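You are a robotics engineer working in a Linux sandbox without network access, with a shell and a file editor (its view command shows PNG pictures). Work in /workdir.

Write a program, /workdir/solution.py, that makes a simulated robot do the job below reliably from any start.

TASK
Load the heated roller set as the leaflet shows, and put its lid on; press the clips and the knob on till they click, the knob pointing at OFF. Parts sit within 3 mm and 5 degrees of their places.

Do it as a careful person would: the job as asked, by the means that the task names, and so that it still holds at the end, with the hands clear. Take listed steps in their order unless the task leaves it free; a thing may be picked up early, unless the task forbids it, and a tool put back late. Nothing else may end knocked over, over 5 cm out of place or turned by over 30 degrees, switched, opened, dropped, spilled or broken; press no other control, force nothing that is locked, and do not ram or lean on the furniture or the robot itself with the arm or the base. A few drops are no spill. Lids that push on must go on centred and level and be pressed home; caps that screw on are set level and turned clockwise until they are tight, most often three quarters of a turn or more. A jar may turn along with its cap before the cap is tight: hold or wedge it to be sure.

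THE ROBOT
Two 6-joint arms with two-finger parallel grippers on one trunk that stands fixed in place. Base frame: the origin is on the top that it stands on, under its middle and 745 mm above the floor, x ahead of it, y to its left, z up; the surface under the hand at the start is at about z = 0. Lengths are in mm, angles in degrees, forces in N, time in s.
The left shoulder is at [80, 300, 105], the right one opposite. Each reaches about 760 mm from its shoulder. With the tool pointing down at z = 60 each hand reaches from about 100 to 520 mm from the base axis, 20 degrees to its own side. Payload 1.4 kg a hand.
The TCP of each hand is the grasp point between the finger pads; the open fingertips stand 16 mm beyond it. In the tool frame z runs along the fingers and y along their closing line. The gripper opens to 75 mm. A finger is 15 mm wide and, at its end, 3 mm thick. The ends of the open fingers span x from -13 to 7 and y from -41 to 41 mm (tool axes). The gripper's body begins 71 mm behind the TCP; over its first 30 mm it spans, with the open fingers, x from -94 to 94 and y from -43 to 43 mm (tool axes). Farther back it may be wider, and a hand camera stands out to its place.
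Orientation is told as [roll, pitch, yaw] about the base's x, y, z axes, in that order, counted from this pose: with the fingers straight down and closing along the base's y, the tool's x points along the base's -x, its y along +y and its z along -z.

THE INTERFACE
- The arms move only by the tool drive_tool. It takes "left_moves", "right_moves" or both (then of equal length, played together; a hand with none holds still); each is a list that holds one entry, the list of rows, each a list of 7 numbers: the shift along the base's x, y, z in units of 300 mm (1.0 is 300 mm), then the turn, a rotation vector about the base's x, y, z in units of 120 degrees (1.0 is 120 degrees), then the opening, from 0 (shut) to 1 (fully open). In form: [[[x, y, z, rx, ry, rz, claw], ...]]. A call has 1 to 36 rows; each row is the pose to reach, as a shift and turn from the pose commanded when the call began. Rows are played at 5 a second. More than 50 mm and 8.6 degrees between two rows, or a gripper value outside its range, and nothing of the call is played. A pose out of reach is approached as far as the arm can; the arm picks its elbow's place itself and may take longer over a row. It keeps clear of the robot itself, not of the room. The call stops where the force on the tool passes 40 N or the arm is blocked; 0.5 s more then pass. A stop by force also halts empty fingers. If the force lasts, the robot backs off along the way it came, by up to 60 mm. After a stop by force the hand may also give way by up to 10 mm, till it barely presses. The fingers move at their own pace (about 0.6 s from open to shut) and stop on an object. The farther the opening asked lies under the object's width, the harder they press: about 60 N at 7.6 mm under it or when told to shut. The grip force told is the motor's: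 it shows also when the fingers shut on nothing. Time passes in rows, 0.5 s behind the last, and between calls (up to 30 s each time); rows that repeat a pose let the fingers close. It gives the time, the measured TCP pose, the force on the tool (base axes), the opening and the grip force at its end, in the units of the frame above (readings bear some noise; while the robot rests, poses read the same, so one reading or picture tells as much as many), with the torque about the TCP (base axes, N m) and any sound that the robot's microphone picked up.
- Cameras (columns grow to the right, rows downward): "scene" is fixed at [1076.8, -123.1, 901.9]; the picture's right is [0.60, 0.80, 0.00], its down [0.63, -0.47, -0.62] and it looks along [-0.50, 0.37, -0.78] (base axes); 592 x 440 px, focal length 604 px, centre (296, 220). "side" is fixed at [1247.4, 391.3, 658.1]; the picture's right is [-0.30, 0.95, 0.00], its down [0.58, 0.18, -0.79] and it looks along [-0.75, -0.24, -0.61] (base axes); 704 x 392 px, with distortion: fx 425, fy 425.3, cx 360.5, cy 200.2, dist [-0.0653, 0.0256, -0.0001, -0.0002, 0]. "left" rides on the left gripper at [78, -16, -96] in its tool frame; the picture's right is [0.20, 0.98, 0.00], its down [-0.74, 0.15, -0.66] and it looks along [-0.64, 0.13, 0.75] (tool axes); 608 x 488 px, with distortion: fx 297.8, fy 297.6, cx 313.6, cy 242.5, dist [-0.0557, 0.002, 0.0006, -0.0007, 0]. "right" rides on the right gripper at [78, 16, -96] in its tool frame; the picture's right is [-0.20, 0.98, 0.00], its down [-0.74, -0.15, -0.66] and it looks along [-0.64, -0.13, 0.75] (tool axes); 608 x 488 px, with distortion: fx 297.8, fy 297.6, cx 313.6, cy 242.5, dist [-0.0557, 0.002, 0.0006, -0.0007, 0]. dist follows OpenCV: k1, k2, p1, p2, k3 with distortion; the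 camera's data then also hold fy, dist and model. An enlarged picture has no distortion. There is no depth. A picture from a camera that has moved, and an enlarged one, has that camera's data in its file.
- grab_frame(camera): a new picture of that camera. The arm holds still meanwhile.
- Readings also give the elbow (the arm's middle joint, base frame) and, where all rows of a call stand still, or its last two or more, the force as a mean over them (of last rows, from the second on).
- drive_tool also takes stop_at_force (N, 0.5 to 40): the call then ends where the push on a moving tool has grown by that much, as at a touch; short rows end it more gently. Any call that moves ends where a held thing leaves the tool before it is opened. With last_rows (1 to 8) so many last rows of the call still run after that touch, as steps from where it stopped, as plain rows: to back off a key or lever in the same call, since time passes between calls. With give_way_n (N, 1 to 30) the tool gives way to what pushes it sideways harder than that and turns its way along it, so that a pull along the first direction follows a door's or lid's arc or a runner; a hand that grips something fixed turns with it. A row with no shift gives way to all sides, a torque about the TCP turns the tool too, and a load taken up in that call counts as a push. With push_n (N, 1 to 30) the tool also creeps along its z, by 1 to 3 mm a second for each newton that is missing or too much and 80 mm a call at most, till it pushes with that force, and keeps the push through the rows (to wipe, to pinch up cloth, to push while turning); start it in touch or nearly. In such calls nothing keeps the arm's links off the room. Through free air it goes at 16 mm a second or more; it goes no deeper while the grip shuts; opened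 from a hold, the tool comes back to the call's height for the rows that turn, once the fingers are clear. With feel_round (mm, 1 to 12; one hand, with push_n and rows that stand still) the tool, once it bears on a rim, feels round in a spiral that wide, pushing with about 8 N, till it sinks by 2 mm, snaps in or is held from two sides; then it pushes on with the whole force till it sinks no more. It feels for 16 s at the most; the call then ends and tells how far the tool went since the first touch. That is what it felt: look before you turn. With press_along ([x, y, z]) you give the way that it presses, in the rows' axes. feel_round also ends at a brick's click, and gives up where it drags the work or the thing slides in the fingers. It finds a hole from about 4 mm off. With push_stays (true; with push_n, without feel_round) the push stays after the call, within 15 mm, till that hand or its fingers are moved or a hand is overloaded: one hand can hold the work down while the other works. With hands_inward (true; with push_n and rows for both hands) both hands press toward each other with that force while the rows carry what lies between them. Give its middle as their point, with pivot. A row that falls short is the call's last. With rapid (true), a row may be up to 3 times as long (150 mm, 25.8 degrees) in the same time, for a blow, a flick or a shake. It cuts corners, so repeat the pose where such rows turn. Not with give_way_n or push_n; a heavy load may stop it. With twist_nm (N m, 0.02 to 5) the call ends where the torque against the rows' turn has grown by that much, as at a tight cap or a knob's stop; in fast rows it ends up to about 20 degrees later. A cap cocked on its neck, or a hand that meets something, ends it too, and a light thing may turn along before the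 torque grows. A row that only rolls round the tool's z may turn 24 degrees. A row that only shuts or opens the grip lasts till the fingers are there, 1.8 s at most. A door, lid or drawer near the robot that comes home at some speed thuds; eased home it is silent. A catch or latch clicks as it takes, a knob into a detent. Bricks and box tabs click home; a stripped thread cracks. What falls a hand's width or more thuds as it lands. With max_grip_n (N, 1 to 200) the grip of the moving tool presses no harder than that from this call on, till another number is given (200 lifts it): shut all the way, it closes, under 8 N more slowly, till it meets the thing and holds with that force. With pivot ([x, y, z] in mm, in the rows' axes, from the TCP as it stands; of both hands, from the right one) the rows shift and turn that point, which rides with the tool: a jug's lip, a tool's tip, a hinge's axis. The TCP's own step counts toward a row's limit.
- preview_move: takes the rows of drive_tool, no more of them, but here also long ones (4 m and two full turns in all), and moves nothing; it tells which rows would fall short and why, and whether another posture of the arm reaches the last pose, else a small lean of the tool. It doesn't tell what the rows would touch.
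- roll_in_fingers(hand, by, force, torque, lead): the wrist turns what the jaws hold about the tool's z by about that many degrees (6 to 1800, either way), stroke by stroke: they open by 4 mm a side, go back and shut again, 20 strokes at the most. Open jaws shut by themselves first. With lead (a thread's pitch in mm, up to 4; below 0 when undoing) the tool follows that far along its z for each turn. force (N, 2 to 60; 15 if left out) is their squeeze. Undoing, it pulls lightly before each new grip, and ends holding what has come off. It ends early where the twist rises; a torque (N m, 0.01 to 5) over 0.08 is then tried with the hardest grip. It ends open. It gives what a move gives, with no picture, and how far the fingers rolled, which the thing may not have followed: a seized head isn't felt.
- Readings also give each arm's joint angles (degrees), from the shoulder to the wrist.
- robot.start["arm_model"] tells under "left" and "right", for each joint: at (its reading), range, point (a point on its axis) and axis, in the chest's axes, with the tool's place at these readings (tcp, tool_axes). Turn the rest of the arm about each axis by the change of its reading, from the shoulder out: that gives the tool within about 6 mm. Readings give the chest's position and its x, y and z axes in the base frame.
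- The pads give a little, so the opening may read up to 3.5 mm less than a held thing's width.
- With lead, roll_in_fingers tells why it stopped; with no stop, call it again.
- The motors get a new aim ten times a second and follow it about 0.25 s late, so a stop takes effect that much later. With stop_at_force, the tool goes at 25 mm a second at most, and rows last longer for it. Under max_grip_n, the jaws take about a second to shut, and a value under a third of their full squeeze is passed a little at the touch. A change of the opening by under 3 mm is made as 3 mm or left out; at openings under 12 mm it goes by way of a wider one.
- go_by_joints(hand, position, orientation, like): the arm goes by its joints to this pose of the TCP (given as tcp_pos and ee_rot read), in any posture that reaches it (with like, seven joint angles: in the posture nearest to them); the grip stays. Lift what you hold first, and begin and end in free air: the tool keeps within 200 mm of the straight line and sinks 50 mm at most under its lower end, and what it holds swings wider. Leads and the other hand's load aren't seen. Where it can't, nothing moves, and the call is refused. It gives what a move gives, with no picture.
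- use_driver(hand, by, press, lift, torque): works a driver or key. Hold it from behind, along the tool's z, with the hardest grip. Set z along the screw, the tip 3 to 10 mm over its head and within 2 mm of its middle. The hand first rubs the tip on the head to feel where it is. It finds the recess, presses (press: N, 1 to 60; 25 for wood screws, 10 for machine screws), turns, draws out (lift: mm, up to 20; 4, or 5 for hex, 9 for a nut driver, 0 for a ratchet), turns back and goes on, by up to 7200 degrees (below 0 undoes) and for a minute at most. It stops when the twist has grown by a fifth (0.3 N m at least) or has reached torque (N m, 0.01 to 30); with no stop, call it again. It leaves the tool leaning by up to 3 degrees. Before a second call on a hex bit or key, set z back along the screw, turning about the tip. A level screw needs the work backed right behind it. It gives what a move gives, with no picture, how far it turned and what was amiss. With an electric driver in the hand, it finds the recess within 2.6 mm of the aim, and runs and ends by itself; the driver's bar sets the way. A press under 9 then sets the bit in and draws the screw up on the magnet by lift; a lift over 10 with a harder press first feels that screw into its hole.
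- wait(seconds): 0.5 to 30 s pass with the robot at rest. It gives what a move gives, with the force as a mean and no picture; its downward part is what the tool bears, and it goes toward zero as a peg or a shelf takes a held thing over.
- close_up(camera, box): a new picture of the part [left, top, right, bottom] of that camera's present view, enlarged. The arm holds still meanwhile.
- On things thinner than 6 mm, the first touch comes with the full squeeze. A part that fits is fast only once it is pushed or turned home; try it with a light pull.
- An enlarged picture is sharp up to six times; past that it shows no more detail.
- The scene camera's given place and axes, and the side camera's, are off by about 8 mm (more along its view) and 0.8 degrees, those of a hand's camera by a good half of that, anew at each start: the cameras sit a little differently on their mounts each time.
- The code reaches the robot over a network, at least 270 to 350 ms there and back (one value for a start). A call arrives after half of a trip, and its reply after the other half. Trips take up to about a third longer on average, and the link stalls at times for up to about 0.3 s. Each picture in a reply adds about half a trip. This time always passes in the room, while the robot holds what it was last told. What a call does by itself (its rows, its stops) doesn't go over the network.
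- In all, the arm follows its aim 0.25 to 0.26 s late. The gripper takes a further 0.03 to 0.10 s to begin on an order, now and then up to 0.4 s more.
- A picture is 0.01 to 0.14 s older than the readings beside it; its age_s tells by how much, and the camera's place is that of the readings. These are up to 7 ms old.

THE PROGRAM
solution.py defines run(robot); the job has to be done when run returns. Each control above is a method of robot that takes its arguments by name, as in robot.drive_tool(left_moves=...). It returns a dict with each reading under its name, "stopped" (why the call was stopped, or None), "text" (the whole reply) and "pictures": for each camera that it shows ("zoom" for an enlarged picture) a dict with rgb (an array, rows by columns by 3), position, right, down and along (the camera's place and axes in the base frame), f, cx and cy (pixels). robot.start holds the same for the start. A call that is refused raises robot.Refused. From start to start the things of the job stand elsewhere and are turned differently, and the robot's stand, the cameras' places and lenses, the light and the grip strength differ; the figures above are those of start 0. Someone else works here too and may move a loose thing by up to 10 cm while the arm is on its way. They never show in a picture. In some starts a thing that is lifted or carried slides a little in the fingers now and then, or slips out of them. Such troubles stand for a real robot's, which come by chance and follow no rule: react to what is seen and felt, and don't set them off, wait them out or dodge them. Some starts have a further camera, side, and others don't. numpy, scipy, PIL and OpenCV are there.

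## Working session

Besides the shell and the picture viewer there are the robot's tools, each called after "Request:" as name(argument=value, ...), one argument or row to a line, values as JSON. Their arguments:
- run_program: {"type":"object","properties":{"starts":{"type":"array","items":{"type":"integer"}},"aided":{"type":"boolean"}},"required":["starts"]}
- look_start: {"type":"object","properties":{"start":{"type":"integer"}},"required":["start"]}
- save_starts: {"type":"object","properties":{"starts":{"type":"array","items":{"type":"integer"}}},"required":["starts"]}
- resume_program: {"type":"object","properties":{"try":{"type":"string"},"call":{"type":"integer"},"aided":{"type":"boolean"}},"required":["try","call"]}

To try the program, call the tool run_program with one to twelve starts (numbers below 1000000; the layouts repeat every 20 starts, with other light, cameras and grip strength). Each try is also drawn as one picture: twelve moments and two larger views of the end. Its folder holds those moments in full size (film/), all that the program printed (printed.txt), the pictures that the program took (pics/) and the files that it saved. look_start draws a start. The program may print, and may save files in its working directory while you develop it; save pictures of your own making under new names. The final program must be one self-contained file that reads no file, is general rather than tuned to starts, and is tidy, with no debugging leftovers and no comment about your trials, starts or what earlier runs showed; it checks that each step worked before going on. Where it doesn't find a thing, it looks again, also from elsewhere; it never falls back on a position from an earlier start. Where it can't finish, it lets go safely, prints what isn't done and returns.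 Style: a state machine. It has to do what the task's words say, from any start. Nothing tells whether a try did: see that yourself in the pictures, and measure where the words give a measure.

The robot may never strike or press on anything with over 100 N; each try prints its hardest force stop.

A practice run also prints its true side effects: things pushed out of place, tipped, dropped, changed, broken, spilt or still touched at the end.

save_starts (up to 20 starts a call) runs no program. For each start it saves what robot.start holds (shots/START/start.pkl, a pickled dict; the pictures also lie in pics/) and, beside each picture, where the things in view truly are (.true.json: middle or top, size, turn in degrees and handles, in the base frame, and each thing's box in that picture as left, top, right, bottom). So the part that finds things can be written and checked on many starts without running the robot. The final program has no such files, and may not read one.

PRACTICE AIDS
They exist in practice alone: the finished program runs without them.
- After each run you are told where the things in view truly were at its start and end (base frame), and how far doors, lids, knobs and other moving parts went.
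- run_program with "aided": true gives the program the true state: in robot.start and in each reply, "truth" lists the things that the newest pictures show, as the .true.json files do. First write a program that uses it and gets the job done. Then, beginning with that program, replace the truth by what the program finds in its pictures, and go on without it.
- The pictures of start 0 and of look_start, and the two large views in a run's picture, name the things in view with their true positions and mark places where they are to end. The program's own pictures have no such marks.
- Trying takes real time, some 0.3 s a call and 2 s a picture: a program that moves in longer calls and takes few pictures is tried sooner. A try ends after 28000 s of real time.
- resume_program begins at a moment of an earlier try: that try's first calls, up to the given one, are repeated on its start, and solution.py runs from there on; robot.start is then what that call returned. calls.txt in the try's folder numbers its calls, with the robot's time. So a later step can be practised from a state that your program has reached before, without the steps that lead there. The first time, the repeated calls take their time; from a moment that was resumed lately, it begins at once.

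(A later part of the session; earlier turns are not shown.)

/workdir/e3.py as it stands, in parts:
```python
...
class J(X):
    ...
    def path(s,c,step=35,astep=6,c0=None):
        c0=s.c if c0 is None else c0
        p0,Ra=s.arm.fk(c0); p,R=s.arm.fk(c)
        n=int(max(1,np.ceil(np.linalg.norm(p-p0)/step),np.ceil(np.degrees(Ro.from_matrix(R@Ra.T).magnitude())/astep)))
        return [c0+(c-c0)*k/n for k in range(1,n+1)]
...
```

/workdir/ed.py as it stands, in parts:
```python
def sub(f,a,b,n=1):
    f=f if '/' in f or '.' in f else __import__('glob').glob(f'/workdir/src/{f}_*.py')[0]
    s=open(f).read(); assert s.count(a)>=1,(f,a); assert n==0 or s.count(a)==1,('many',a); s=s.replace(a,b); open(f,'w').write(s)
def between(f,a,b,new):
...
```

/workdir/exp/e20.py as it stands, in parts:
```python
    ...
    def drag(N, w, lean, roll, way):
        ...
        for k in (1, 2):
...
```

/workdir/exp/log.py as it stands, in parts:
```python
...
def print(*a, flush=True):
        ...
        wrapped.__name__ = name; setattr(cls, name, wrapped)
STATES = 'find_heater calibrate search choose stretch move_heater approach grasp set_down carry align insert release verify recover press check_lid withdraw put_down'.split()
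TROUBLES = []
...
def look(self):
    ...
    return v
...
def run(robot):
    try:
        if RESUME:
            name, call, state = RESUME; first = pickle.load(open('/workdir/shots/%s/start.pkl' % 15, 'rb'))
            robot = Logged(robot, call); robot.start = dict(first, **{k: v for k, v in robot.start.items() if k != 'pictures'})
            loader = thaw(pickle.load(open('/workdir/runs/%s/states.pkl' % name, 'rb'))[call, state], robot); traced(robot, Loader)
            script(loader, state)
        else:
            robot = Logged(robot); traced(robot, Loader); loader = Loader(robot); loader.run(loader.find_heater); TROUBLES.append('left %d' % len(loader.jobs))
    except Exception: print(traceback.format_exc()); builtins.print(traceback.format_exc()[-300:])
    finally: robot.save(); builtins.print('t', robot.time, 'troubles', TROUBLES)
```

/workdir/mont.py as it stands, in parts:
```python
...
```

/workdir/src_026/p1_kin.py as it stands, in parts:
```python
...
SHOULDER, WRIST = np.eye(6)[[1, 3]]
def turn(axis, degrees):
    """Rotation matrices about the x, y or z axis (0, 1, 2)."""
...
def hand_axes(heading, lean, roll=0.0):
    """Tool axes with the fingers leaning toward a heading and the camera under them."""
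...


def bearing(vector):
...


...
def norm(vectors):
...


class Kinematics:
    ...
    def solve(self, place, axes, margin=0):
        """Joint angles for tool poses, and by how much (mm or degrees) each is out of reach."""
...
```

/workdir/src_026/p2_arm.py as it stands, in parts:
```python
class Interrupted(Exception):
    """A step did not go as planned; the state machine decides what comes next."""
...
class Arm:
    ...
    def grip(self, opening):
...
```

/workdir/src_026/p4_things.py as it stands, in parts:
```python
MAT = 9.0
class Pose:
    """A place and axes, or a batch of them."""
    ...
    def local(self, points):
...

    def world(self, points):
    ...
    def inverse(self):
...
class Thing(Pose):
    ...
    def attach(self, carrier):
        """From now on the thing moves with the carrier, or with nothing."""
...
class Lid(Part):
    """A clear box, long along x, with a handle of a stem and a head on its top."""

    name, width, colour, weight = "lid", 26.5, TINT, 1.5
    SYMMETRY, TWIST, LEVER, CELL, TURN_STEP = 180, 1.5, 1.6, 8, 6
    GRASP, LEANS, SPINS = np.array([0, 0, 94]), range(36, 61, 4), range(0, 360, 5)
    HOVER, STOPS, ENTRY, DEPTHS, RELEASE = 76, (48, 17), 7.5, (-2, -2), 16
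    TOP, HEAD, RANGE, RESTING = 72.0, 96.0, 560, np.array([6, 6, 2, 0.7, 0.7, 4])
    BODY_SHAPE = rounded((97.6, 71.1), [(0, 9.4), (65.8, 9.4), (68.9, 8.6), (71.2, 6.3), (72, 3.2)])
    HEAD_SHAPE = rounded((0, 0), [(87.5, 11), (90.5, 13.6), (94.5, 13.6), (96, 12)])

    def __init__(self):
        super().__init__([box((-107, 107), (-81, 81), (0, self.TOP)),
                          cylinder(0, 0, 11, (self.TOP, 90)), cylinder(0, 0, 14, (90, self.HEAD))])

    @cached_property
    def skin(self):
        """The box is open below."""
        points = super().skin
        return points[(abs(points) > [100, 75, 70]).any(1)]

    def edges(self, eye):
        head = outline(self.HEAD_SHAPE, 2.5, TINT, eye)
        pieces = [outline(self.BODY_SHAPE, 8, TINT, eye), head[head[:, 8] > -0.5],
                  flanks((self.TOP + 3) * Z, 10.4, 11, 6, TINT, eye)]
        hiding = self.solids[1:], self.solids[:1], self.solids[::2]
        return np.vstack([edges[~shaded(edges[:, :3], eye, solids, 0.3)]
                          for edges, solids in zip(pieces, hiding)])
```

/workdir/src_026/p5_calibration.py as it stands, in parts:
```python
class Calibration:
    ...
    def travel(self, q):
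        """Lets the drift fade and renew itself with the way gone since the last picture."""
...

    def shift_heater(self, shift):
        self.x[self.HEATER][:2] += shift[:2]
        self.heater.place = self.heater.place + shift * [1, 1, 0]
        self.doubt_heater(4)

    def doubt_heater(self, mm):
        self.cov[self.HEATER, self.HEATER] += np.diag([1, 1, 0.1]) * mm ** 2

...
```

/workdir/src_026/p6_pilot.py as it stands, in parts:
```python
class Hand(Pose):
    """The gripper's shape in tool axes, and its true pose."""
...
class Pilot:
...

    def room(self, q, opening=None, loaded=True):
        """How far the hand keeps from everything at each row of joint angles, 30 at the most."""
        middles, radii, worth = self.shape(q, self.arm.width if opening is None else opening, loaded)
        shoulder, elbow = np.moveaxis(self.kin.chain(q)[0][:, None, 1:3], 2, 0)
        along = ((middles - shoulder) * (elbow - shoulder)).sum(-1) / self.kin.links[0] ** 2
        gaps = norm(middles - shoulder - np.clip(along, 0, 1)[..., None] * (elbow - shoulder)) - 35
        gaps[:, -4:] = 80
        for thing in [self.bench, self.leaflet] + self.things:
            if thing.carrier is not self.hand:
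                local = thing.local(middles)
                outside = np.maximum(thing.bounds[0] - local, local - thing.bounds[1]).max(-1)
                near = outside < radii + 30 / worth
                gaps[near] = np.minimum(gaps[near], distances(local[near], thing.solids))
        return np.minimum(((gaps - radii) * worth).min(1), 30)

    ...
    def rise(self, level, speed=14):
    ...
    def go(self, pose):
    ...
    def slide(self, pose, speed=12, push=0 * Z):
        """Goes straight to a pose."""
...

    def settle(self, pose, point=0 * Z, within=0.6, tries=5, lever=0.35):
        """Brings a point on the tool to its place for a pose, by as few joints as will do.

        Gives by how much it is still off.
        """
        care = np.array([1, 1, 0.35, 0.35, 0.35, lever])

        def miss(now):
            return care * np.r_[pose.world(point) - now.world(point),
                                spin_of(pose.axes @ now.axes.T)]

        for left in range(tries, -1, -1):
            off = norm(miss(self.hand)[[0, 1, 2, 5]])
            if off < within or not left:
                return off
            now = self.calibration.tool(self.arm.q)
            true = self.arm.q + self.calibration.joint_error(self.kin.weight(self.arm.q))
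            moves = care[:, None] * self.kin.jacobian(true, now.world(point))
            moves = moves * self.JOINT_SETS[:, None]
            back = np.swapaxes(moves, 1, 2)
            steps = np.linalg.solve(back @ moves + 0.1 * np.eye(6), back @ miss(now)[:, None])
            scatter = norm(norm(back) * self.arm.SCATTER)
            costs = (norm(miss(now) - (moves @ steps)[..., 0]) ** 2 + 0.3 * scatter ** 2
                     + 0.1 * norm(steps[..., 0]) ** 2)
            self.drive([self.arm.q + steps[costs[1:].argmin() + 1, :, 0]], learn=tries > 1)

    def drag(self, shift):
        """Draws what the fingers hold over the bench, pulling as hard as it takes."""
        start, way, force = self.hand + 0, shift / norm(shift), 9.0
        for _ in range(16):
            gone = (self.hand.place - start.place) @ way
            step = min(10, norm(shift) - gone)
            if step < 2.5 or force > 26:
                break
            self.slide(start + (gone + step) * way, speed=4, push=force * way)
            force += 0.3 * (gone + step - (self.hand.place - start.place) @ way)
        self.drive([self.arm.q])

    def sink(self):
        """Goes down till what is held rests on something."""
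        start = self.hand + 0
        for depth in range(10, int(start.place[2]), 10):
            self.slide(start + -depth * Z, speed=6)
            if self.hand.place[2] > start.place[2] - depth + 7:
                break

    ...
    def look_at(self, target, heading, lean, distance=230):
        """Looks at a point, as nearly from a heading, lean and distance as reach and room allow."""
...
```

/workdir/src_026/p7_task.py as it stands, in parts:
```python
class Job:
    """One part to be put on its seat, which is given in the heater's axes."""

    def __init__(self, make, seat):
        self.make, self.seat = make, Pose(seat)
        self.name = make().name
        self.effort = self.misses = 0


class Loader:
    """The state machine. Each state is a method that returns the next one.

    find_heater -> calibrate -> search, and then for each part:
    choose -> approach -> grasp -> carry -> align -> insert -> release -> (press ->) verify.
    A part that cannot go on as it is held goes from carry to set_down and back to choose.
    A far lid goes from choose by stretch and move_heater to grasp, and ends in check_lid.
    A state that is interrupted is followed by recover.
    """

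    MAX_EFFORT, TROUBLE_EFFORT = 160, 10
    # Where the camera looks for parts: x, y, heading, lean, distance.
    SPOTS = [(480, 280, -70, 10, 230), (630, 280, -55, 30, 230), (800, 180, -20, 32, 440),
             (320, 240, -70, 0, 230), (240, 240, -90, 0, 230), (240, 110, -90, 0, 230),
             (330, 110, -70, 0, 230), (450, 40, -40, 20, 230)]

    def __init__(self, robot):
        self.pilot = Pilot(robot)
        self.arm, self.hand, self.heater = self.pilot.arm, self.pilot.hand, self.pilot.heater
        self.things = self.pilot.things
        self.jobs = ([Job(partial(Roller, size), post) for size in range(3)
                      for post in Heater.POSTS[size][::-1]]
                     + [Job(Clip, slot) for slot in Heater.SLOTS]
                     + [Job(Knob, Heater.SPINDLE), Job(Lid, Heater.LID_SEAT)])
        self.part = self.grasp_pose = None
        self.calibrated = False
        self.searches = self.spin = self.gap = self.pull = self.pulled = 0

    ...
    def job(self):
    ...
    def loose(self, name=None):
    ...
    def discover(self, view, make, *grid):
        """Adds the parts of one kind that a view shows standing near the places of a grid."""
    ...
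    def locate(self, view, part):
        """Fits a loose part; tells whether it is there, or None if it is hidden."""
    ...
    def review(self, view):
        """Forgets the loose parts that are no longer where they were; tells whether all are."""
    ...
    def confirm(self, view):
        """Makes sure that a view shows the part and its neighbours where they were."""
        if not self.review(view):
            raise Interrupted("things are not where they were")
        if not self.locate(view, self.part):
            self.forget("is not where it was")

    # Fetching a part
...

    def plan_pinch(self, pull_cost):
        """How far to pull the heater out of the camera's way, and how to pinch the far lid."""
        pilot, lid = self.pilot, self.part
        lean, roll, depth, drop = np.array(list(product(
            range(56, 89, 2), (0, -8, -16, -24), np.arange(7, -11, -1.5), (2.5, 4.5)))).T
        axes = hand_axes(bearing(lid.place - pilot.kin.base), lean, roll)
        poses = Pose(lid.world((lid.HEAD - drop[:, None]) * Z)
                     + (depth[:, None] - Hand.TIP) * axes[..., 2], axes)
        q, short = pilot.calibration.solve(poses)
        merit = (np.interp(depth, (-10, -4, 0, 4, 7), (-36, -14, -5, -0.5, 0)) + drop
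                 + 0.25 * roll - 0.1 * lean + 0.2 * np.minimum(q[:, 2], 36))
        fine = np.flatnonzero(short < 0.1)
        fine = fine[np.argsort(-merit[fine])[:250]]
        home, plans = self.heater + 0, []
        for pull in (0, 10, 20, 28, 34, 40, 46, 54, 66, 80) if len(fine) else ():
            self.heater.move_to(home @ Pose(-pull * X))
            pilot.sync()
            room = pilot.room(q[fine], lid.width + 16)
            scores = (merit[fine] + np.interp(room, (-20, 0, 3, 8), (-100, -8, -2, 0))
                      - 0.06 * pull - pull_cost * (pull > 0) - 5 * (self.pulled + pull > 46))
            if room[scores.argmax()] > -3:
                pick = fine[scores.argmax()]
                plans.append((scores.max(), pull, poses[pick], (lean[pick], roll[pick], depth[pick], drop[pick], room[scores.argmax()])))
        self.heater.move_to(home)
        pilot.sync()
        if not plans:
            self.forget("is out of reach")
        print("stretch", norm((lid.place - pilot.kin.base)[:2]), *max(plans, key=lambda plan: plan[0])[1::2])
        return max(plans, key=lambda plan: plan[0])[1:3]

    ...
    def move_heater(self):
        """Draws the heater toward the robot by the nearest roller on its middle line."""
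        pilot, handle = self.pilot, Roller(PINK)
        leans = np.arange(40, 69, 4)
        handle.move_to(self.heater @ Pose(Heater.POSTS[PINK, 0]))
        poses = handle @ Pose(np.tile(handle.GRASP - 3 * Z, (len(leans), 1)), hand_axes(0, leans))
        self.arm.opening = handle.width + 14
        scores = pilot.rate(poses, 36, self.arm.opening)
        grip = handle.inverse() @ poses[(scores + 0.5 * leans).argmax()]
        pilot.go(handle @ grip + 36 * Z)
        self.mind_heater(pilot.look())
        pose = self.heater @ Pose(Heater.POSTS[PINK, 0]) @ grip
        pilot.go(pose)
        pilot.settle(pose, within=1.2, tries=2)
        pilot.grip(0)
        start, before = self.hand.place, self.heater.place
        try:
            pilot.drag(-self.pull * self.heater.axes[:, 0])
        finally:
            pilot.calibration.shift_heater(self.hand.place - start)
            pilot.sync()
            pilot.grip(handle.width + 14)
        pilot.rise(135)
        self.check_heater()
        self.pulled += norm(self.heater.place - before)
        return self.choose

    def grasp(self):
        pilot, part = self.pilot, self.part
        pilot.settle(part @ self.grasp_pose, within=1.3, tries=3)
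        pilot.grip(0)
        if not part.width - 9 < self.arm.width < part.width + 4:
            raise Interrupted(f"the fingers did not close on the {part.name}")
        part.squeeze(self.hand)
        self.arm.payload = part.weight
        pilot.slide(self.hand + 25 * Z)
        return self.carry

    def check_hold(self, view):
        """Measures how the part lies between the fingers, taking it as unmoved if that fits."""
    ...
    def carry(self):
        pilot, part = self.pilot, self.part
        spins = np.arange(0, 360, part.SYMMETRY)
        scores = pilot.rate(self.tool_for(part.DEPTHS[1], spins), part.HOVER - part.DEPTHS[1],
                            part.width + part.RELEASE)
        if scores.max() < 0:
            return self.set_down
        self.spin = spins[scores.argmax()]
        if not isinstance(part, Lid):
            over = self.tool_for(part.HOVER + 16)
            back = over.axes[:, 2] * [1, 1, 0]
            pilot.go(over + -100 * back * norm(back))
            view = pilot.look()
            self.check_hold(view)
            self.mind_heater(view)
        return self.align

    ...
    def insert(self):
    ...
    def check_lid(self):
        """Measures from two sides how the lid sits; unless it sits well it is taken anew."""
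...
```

```bash
cd /workdir
cat ed.py; cat > /tmp/p.py <<'EOF'
import sys; sys.path.insert(0,'/workdir')
from ed import *
between('p7','    def plan_pinch(self, pull_cost):','    def grasp(self):','''    # The far lid

    def sight_lid(self):
        """Looks behind the heater for the lid."""
        for heading in (-15, 5, -35):
            known = self.loose(Lid.name)
            spot = known[0].middle if known else self.heater.world([275, 60, 50])
            view = self.pilot.look_at(spot, heading, 36, 380)
            if self.pilot.held:
                self.check_hold(view)
            self.review(view)
            if not self.loose(Lid.name):
                self.discover(view, Lid, *(k + np.arange(-120, 121, 40) for k in spot[:2]), [MAT])
            for lid in self.loose(Lid.name):
                if self.locate(view, lid):
                    return lid
        raise Interrupted("the lid is not to be seen")

    def plan_pinch(self, lid):
        """The best pose for taking the lid's handle by the fingertips, and what it lacks.

        The camera then hangs low before the lid, and needs room beside the heater.
        """
        pilot = self.pilot
        lean, swing, depth = np.transpose(list(product(range(60, 87, 2), range(-25, 11, 5),
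                                                       (11, 8, 5, 2))))
        axes = hand_axes(bearing(lid.place - pilot.kin.base) + swing, lean)
        poses = Pose(lid.world(Lid.NECK * Z) + (depth - Hand.TIP)[:, None] * axes[..., 2], axes)
        q, short = pilot.calibration.solve(poses)
        gone = [part for part in self.loose() if part is not lid]
        room = pilot.room(q, lid.width + 16, loaded=False, without=gone)
        lack = (np.maximum(11 - depth, 0) + 0.7 * np.maximum(40 - q[:, 2], 0)
                + np.maximum(12 - room, 0) + 100 * ((short > 0.1) | (room < 2)))
        best = (lack + 0.03 * abs(swing) + 0.03 * lean).argmin()
        print("pinch", norm((lid.place - pilot.kin.base)[:2]), self.heater.local(lid.place), lean[best], swing[best], depth[best], q[best], room[best], lack[best])
        return poses[best], lack[best]

    def plan_hook(self, lid):
        """The tool pose that lays the held roller beside the lid's handle, and the stroke.

        The stroke goes sideways and as far inward as the slanted roller can draw the handle.
        """
        pilot, roller = self.pilot, self.part
        inward, aside, _ = self.heater.world(Lid.PARKING) - lid.place
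        aside = aside if aside > max(10, -inward) else -50
        stroke = np.array([np.clip(inward, -0.45 * abs(aside), 0), aside, 0])
        skew, slope, roll, overlap = np.transpose(list(product(
            (0, 6, 12), (0, 8, 16, 24), range(0, 360, 10), (16, 11, 6))))
        push = bearing(stroke) - np.sign(aside) * skew
        axes = turn(2, push - np.sign(aside) * 90) @ turn(1, slope - 90) @ turn(2, roll)
        feet = (lid.world(Lid.NECK * Z) - (24 + roller.radius) * turn(2, push)[..., 0]
                - overlap[:, None] * axes[..., 2])
        poses = Pose(feet, axes) @ roller.hold.inverse()
        stroke += 10 * stroke / norm(stroke)
        (q, short), (end, end_short) = (pilot.calibration.solve(poses + k * stroke) for k in (0, 1))
        fine = np.flatnonzero(np.maximum(short, end_short) < 0.1)
        if not len(fine):
            return None, None
        room = np.minimum(pilot.room(q[fine]), pilot.room(end[fine], without=[lid]))
        scores = (np.interp(room, (0, 6, 14), (-60, -5, 0)) + 0.6 * np.minimum(q[fine, 2], 44)
                  + (0.8 * overlap - 0.4 * skew - 0.1 * slope)[fine])
        best = fine[scores.argmax()]
        print("hook", stroke, skew[best], slope[best], overlap[best], q[best], room[scores.argmax()])
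        return (poses[best], stroke) if room[scores.argmax()] > 2 else (None, None)

    def hook(self):
        """Draws the lid into easy reach by its handle, with the last roller as a hook."""
        pilot = self.pilot
        self.job.strokes -= 1
        lid = self.sight_lid()
        pose, stroke = self.plan_hook(lid) if self.plan_pinch(lid)[1] > 5 else (None, None)
        if pose is None:
            self.job.strokes = 0
            return self.carry
        pilot.go(pose + 8 * Z)
        pose = pose + -3 * Z
        pilot.settle(pose, self.part.hold.place, within=2.5, tries=3, height=1)
        print("hooked", (self.hand @ self.part.hold).place - (pose @ self.part.hold).place)
        pilot.slide(pose + stroke, speed=6)
        print("swept", (self.hand @ self.part.hold).place - (pose @ self.part.hold).place - stroke)
        way = stroke / norm(stroke)
        lid.place = lid.place + stroke - 10 * way
        pilot.slide(self.hand + (5 * Z - 10 * way))
        pilot.rise(135)
        return self.carry

    def stretch(self):
        """Reaches for a far lid. If it is too far, the last roller comes off to hook it anew."""
        pilot = self.pilot
        lid = self.part = self.sight_lid()
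        pose, lack = self.plan_pinch(lid)
        if lack > 50:
            roller = [thing for thing in self.things if isinstance(thing, Roller)][-1]
            self.jobs.insert(0, Job(partial(Roller, roller.colour), roller.hold.place, 4))
            roller.attach(None)
            self.jobs[1].effort += 3 * self.TROUBLE_EFFORT
            return self.choose
        self.arm.opening = lid.width + 16
        pilot.travel(pilot.calibration.solve(pose)[0] - 18 * SHOULDER + 38 * WRIST)
        self.confirm(pilot.look())
        pose, lack = self.plan_pinch(lid)
        if lack > 50:
            return self.stretch
        pilot.go(pose + 14 * Z)
        if pilot.settle(pose, Hand.TIP * Z, within=3, tries=6, height=0.8) > 6:
            raise Interrupted("the hand does not come to its place")
        print("pinched", self.hand.world(Hand.TIP * Z) - pose.world(Hand.TIP * Z))
        return self.grasp

    # Carrying a part

''')
sub('p7','''            raise Interrupted("things are not where they were")
        return self.grasp
''','''            raise Interrupted("things are not where they were")
        pilot.settle(part @ self.grasp_pose, within=1.3, tries=3)
        return self.grasp
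''')
sub('p7','''        pilot.settle(part @ self.grasp_pose, within=1.3, tries=3)
        pilot.grip(0)
''','''        pilot.grip(0)
''')
sub('p7','''    """One part to be put on its seat, which is given in the heater's axes."""

    def __init__(self, make, seat):
        self.make, self.seat = make, Pose(seat)
''','''    """One part to be put on its seat, which is given in the heater's axes.

    On its way there it may be used for some strokes that draw the lid nearer.
    """

    def __init__(self, make, seat, strokes=0):
        self.make, self.seat, self.strokes = make, Pose(seat), strokes
''')
sub('p7','''    A far lid goes from choose by stretch and move_heater to grasp, and ends in check_lid.
''','''    The last roller goes from carry to hook and back, till the lid is in reach.
    The lid goes from choose by stretch to grasp, and ends in check_lid.
''')
sub('p7','''        self.part = self.grasp_pose = None
''','''        self.jobs[11].strokes = 5
        self.part = self.grasp_pose = None
''')
sub('p7','self.searches = self.spin = self.gap = self.pull = self.pulled = 0','self.searches = self.spin = self.gap = 0')
sub('p7','''        self.spin = spins[scores.argmax()]
''','''        if self.job.strokes:
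            return self.hook
        self.spin = spins[scores.argmax()]
''')
between('p6','    def drag(self, shift):','    def sink(self):','')
between('p5','    def shift_heater(self, shift):','    def doubt_heater(self, mm):','')
sub('p6','def room(self, q, opening=None, loaded=True):','def room(self, q, opening=None, loaded=True, without=()):')
sub('p6','''            if thing.carrier is not self.hand:
                local''','''            if thing.carrier is not self.hand and thing not in without:
                local''')
sub('p6','tries=5, lever=0.35):','tries=5, lever=0.35, height=0.35):')
sub('p6','care = np.array([1, 1, 0.35, 0.35, 0.35, lever])','care = np.array([1, 1, height, 0.35, 0.35, lever])')
sub('p4','''    TOP, HEAD, RANGE, RESTING = 72.0, 96.0, 560, np.array([6, 6, 2, 0.7, 0.7, 4])
''','''    TOP, NECK, HEAD, RANGE, RESTING = 72.0, 92.0, 96.0, 560, np.array([6, 6, 2, 0.7, 0.7, 4])
    PARKING = np.array([246, 118, MAT])
''')
EOF
python3 /tmp/p.py; sed -i 's/choose stretch move_heater approach/choose stretch hook approach/' exp/log.py; grep -n "def between" -A8 ed.py | head -3; cat rp.py | head -20
```

```text
def sub(f,a,b,n=1):
    f=f if '/' in f or '.' in f else __import__('glob').glob(f'/workdir/src/{f}_*.py')[0]
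    s=open(f).read(); assert s.count(a)>=1,(f,a); assert n==0 or s.count(a)==1,('many',a); s=s.replace(a,b); open(f,'w').write(s)
def between(f,a,b,new):
    f=f if '/' in f or '.' in f else __import__('glob').glob(f'/workdir/src/{f}_*.py')[0]
    s=open(f).read(); i=s.index(a); j=s.index(b,i+1) if b else len(s); open(f,'w').write(s[:i]+new+s[j:])
4:def between(f,a,b,new):
5-    f=f if '/' in f or '.' in f else __import__('glob').glob(f'/workdir/src/{f}_*.py')[0]
6-    s=open(f).read(); i=s.index(a); j=s.index(b,i+1) if b else len(s); open(f,'w').write(s[:i]+new+s[j:])
"""replay helpers"""
import glob,pickle,json,sys,os,time
for f in sorted(glob.glob('/workdir/src/p*.py')): exec(compile(open(f).read(),f,'exec'))
from mont import mont
np.set_printoptions(precision=2,suppress=True,linewidth=200)
class Fake:
    Refused=Exception
    def __init__(s,start): s.start=start
def pic(f):
    d=json.load(open(f[:-4]+'.json')); d['rgb']=cv2.imread(f)[:,:,::-1].copy(); return d
def load(run):
    Lg=pickle.load(open(f'/workdir/runs/{run}/log.pkl','rb')); st=dict(Lg[0]); st['pictures']={'left':pic(f'/workdir/runs/{run}/pics/000_left.png')}
    fs=sorted(glob.glob(f'/workdir/runs/{run}/pics/*zoom.png')); calls=[(i,l) for i,l in enumerate(Lg) if l['call']=='close_up']
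    return Fake(st),[(f,dict(l,n=i)) for f,(i,l) in zip(fs,calls)]
def paint(v,pts,z=1,col=(0,255,255),im=None,box=None):
    if im is None: im=cv2.resize(v.rgb[:,:,::-1].astype(np.uint8),None,fx=z,fy=z,interpolation=cv2.INTER_CUBIC)
    for u in v.pixels(np.array(pts,float).reshape(-1,3)):
        if abs(u).max()<3000: cv2.circle(im,tuple(np.round(((u+.5)*z-.5)*8).astype(int).tolist()),6,col,-1,cv2.LINE_AA,3)
    return im
```

```bash
cd /workdir && wc -l src/*.py && cat mk.sh mocks.sh
```

```text
  131 src/p1_kin.py
  133 src/p2_arm.py
  251 src/p3_vision.py
  329 src/p4_things.py
  199 src/p5_calibration.py
  268 src/p6_pilot.py
  643 src/p7_task.py
 1954 total
#!/bin/sh
# mk.sh [experiment files]: builds solution.py from the parts
cd /workdir && cat src/p*.py "$@" > solution.py
#!/bin/sh
# mocks.sh starts... : runs the mock, two at a time; output in /tmp/m_N.txt
for s in "$@"; do echo $s; done | xargs -P 2 -I{} sh -c 'OMP_NUM_THREADS=1 OPENBLAS_NUM_THREADS=1 DRY=/tmp/dry{} timeout 500 python3 sim.py {} exp/log.py $PATCH > /tmp/m_{}.txt 2>&1'
for s in "$@"; do echo "== $s set_downs $(grep -c '] set_down' /tmp/m_$s.txt) touches $(grep -c 'SIM touch' /tmp/m_$s.txt) $(grep '^stretch' /tmp/m_$s.txt | cut -c8-13,25- | tr '\n' ' ' | sed 's/\(\.[0-9]\)[0-9]*/\1/g')"; tail -2 /tmp/m_$s.txt | cut -c1-250; done
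```

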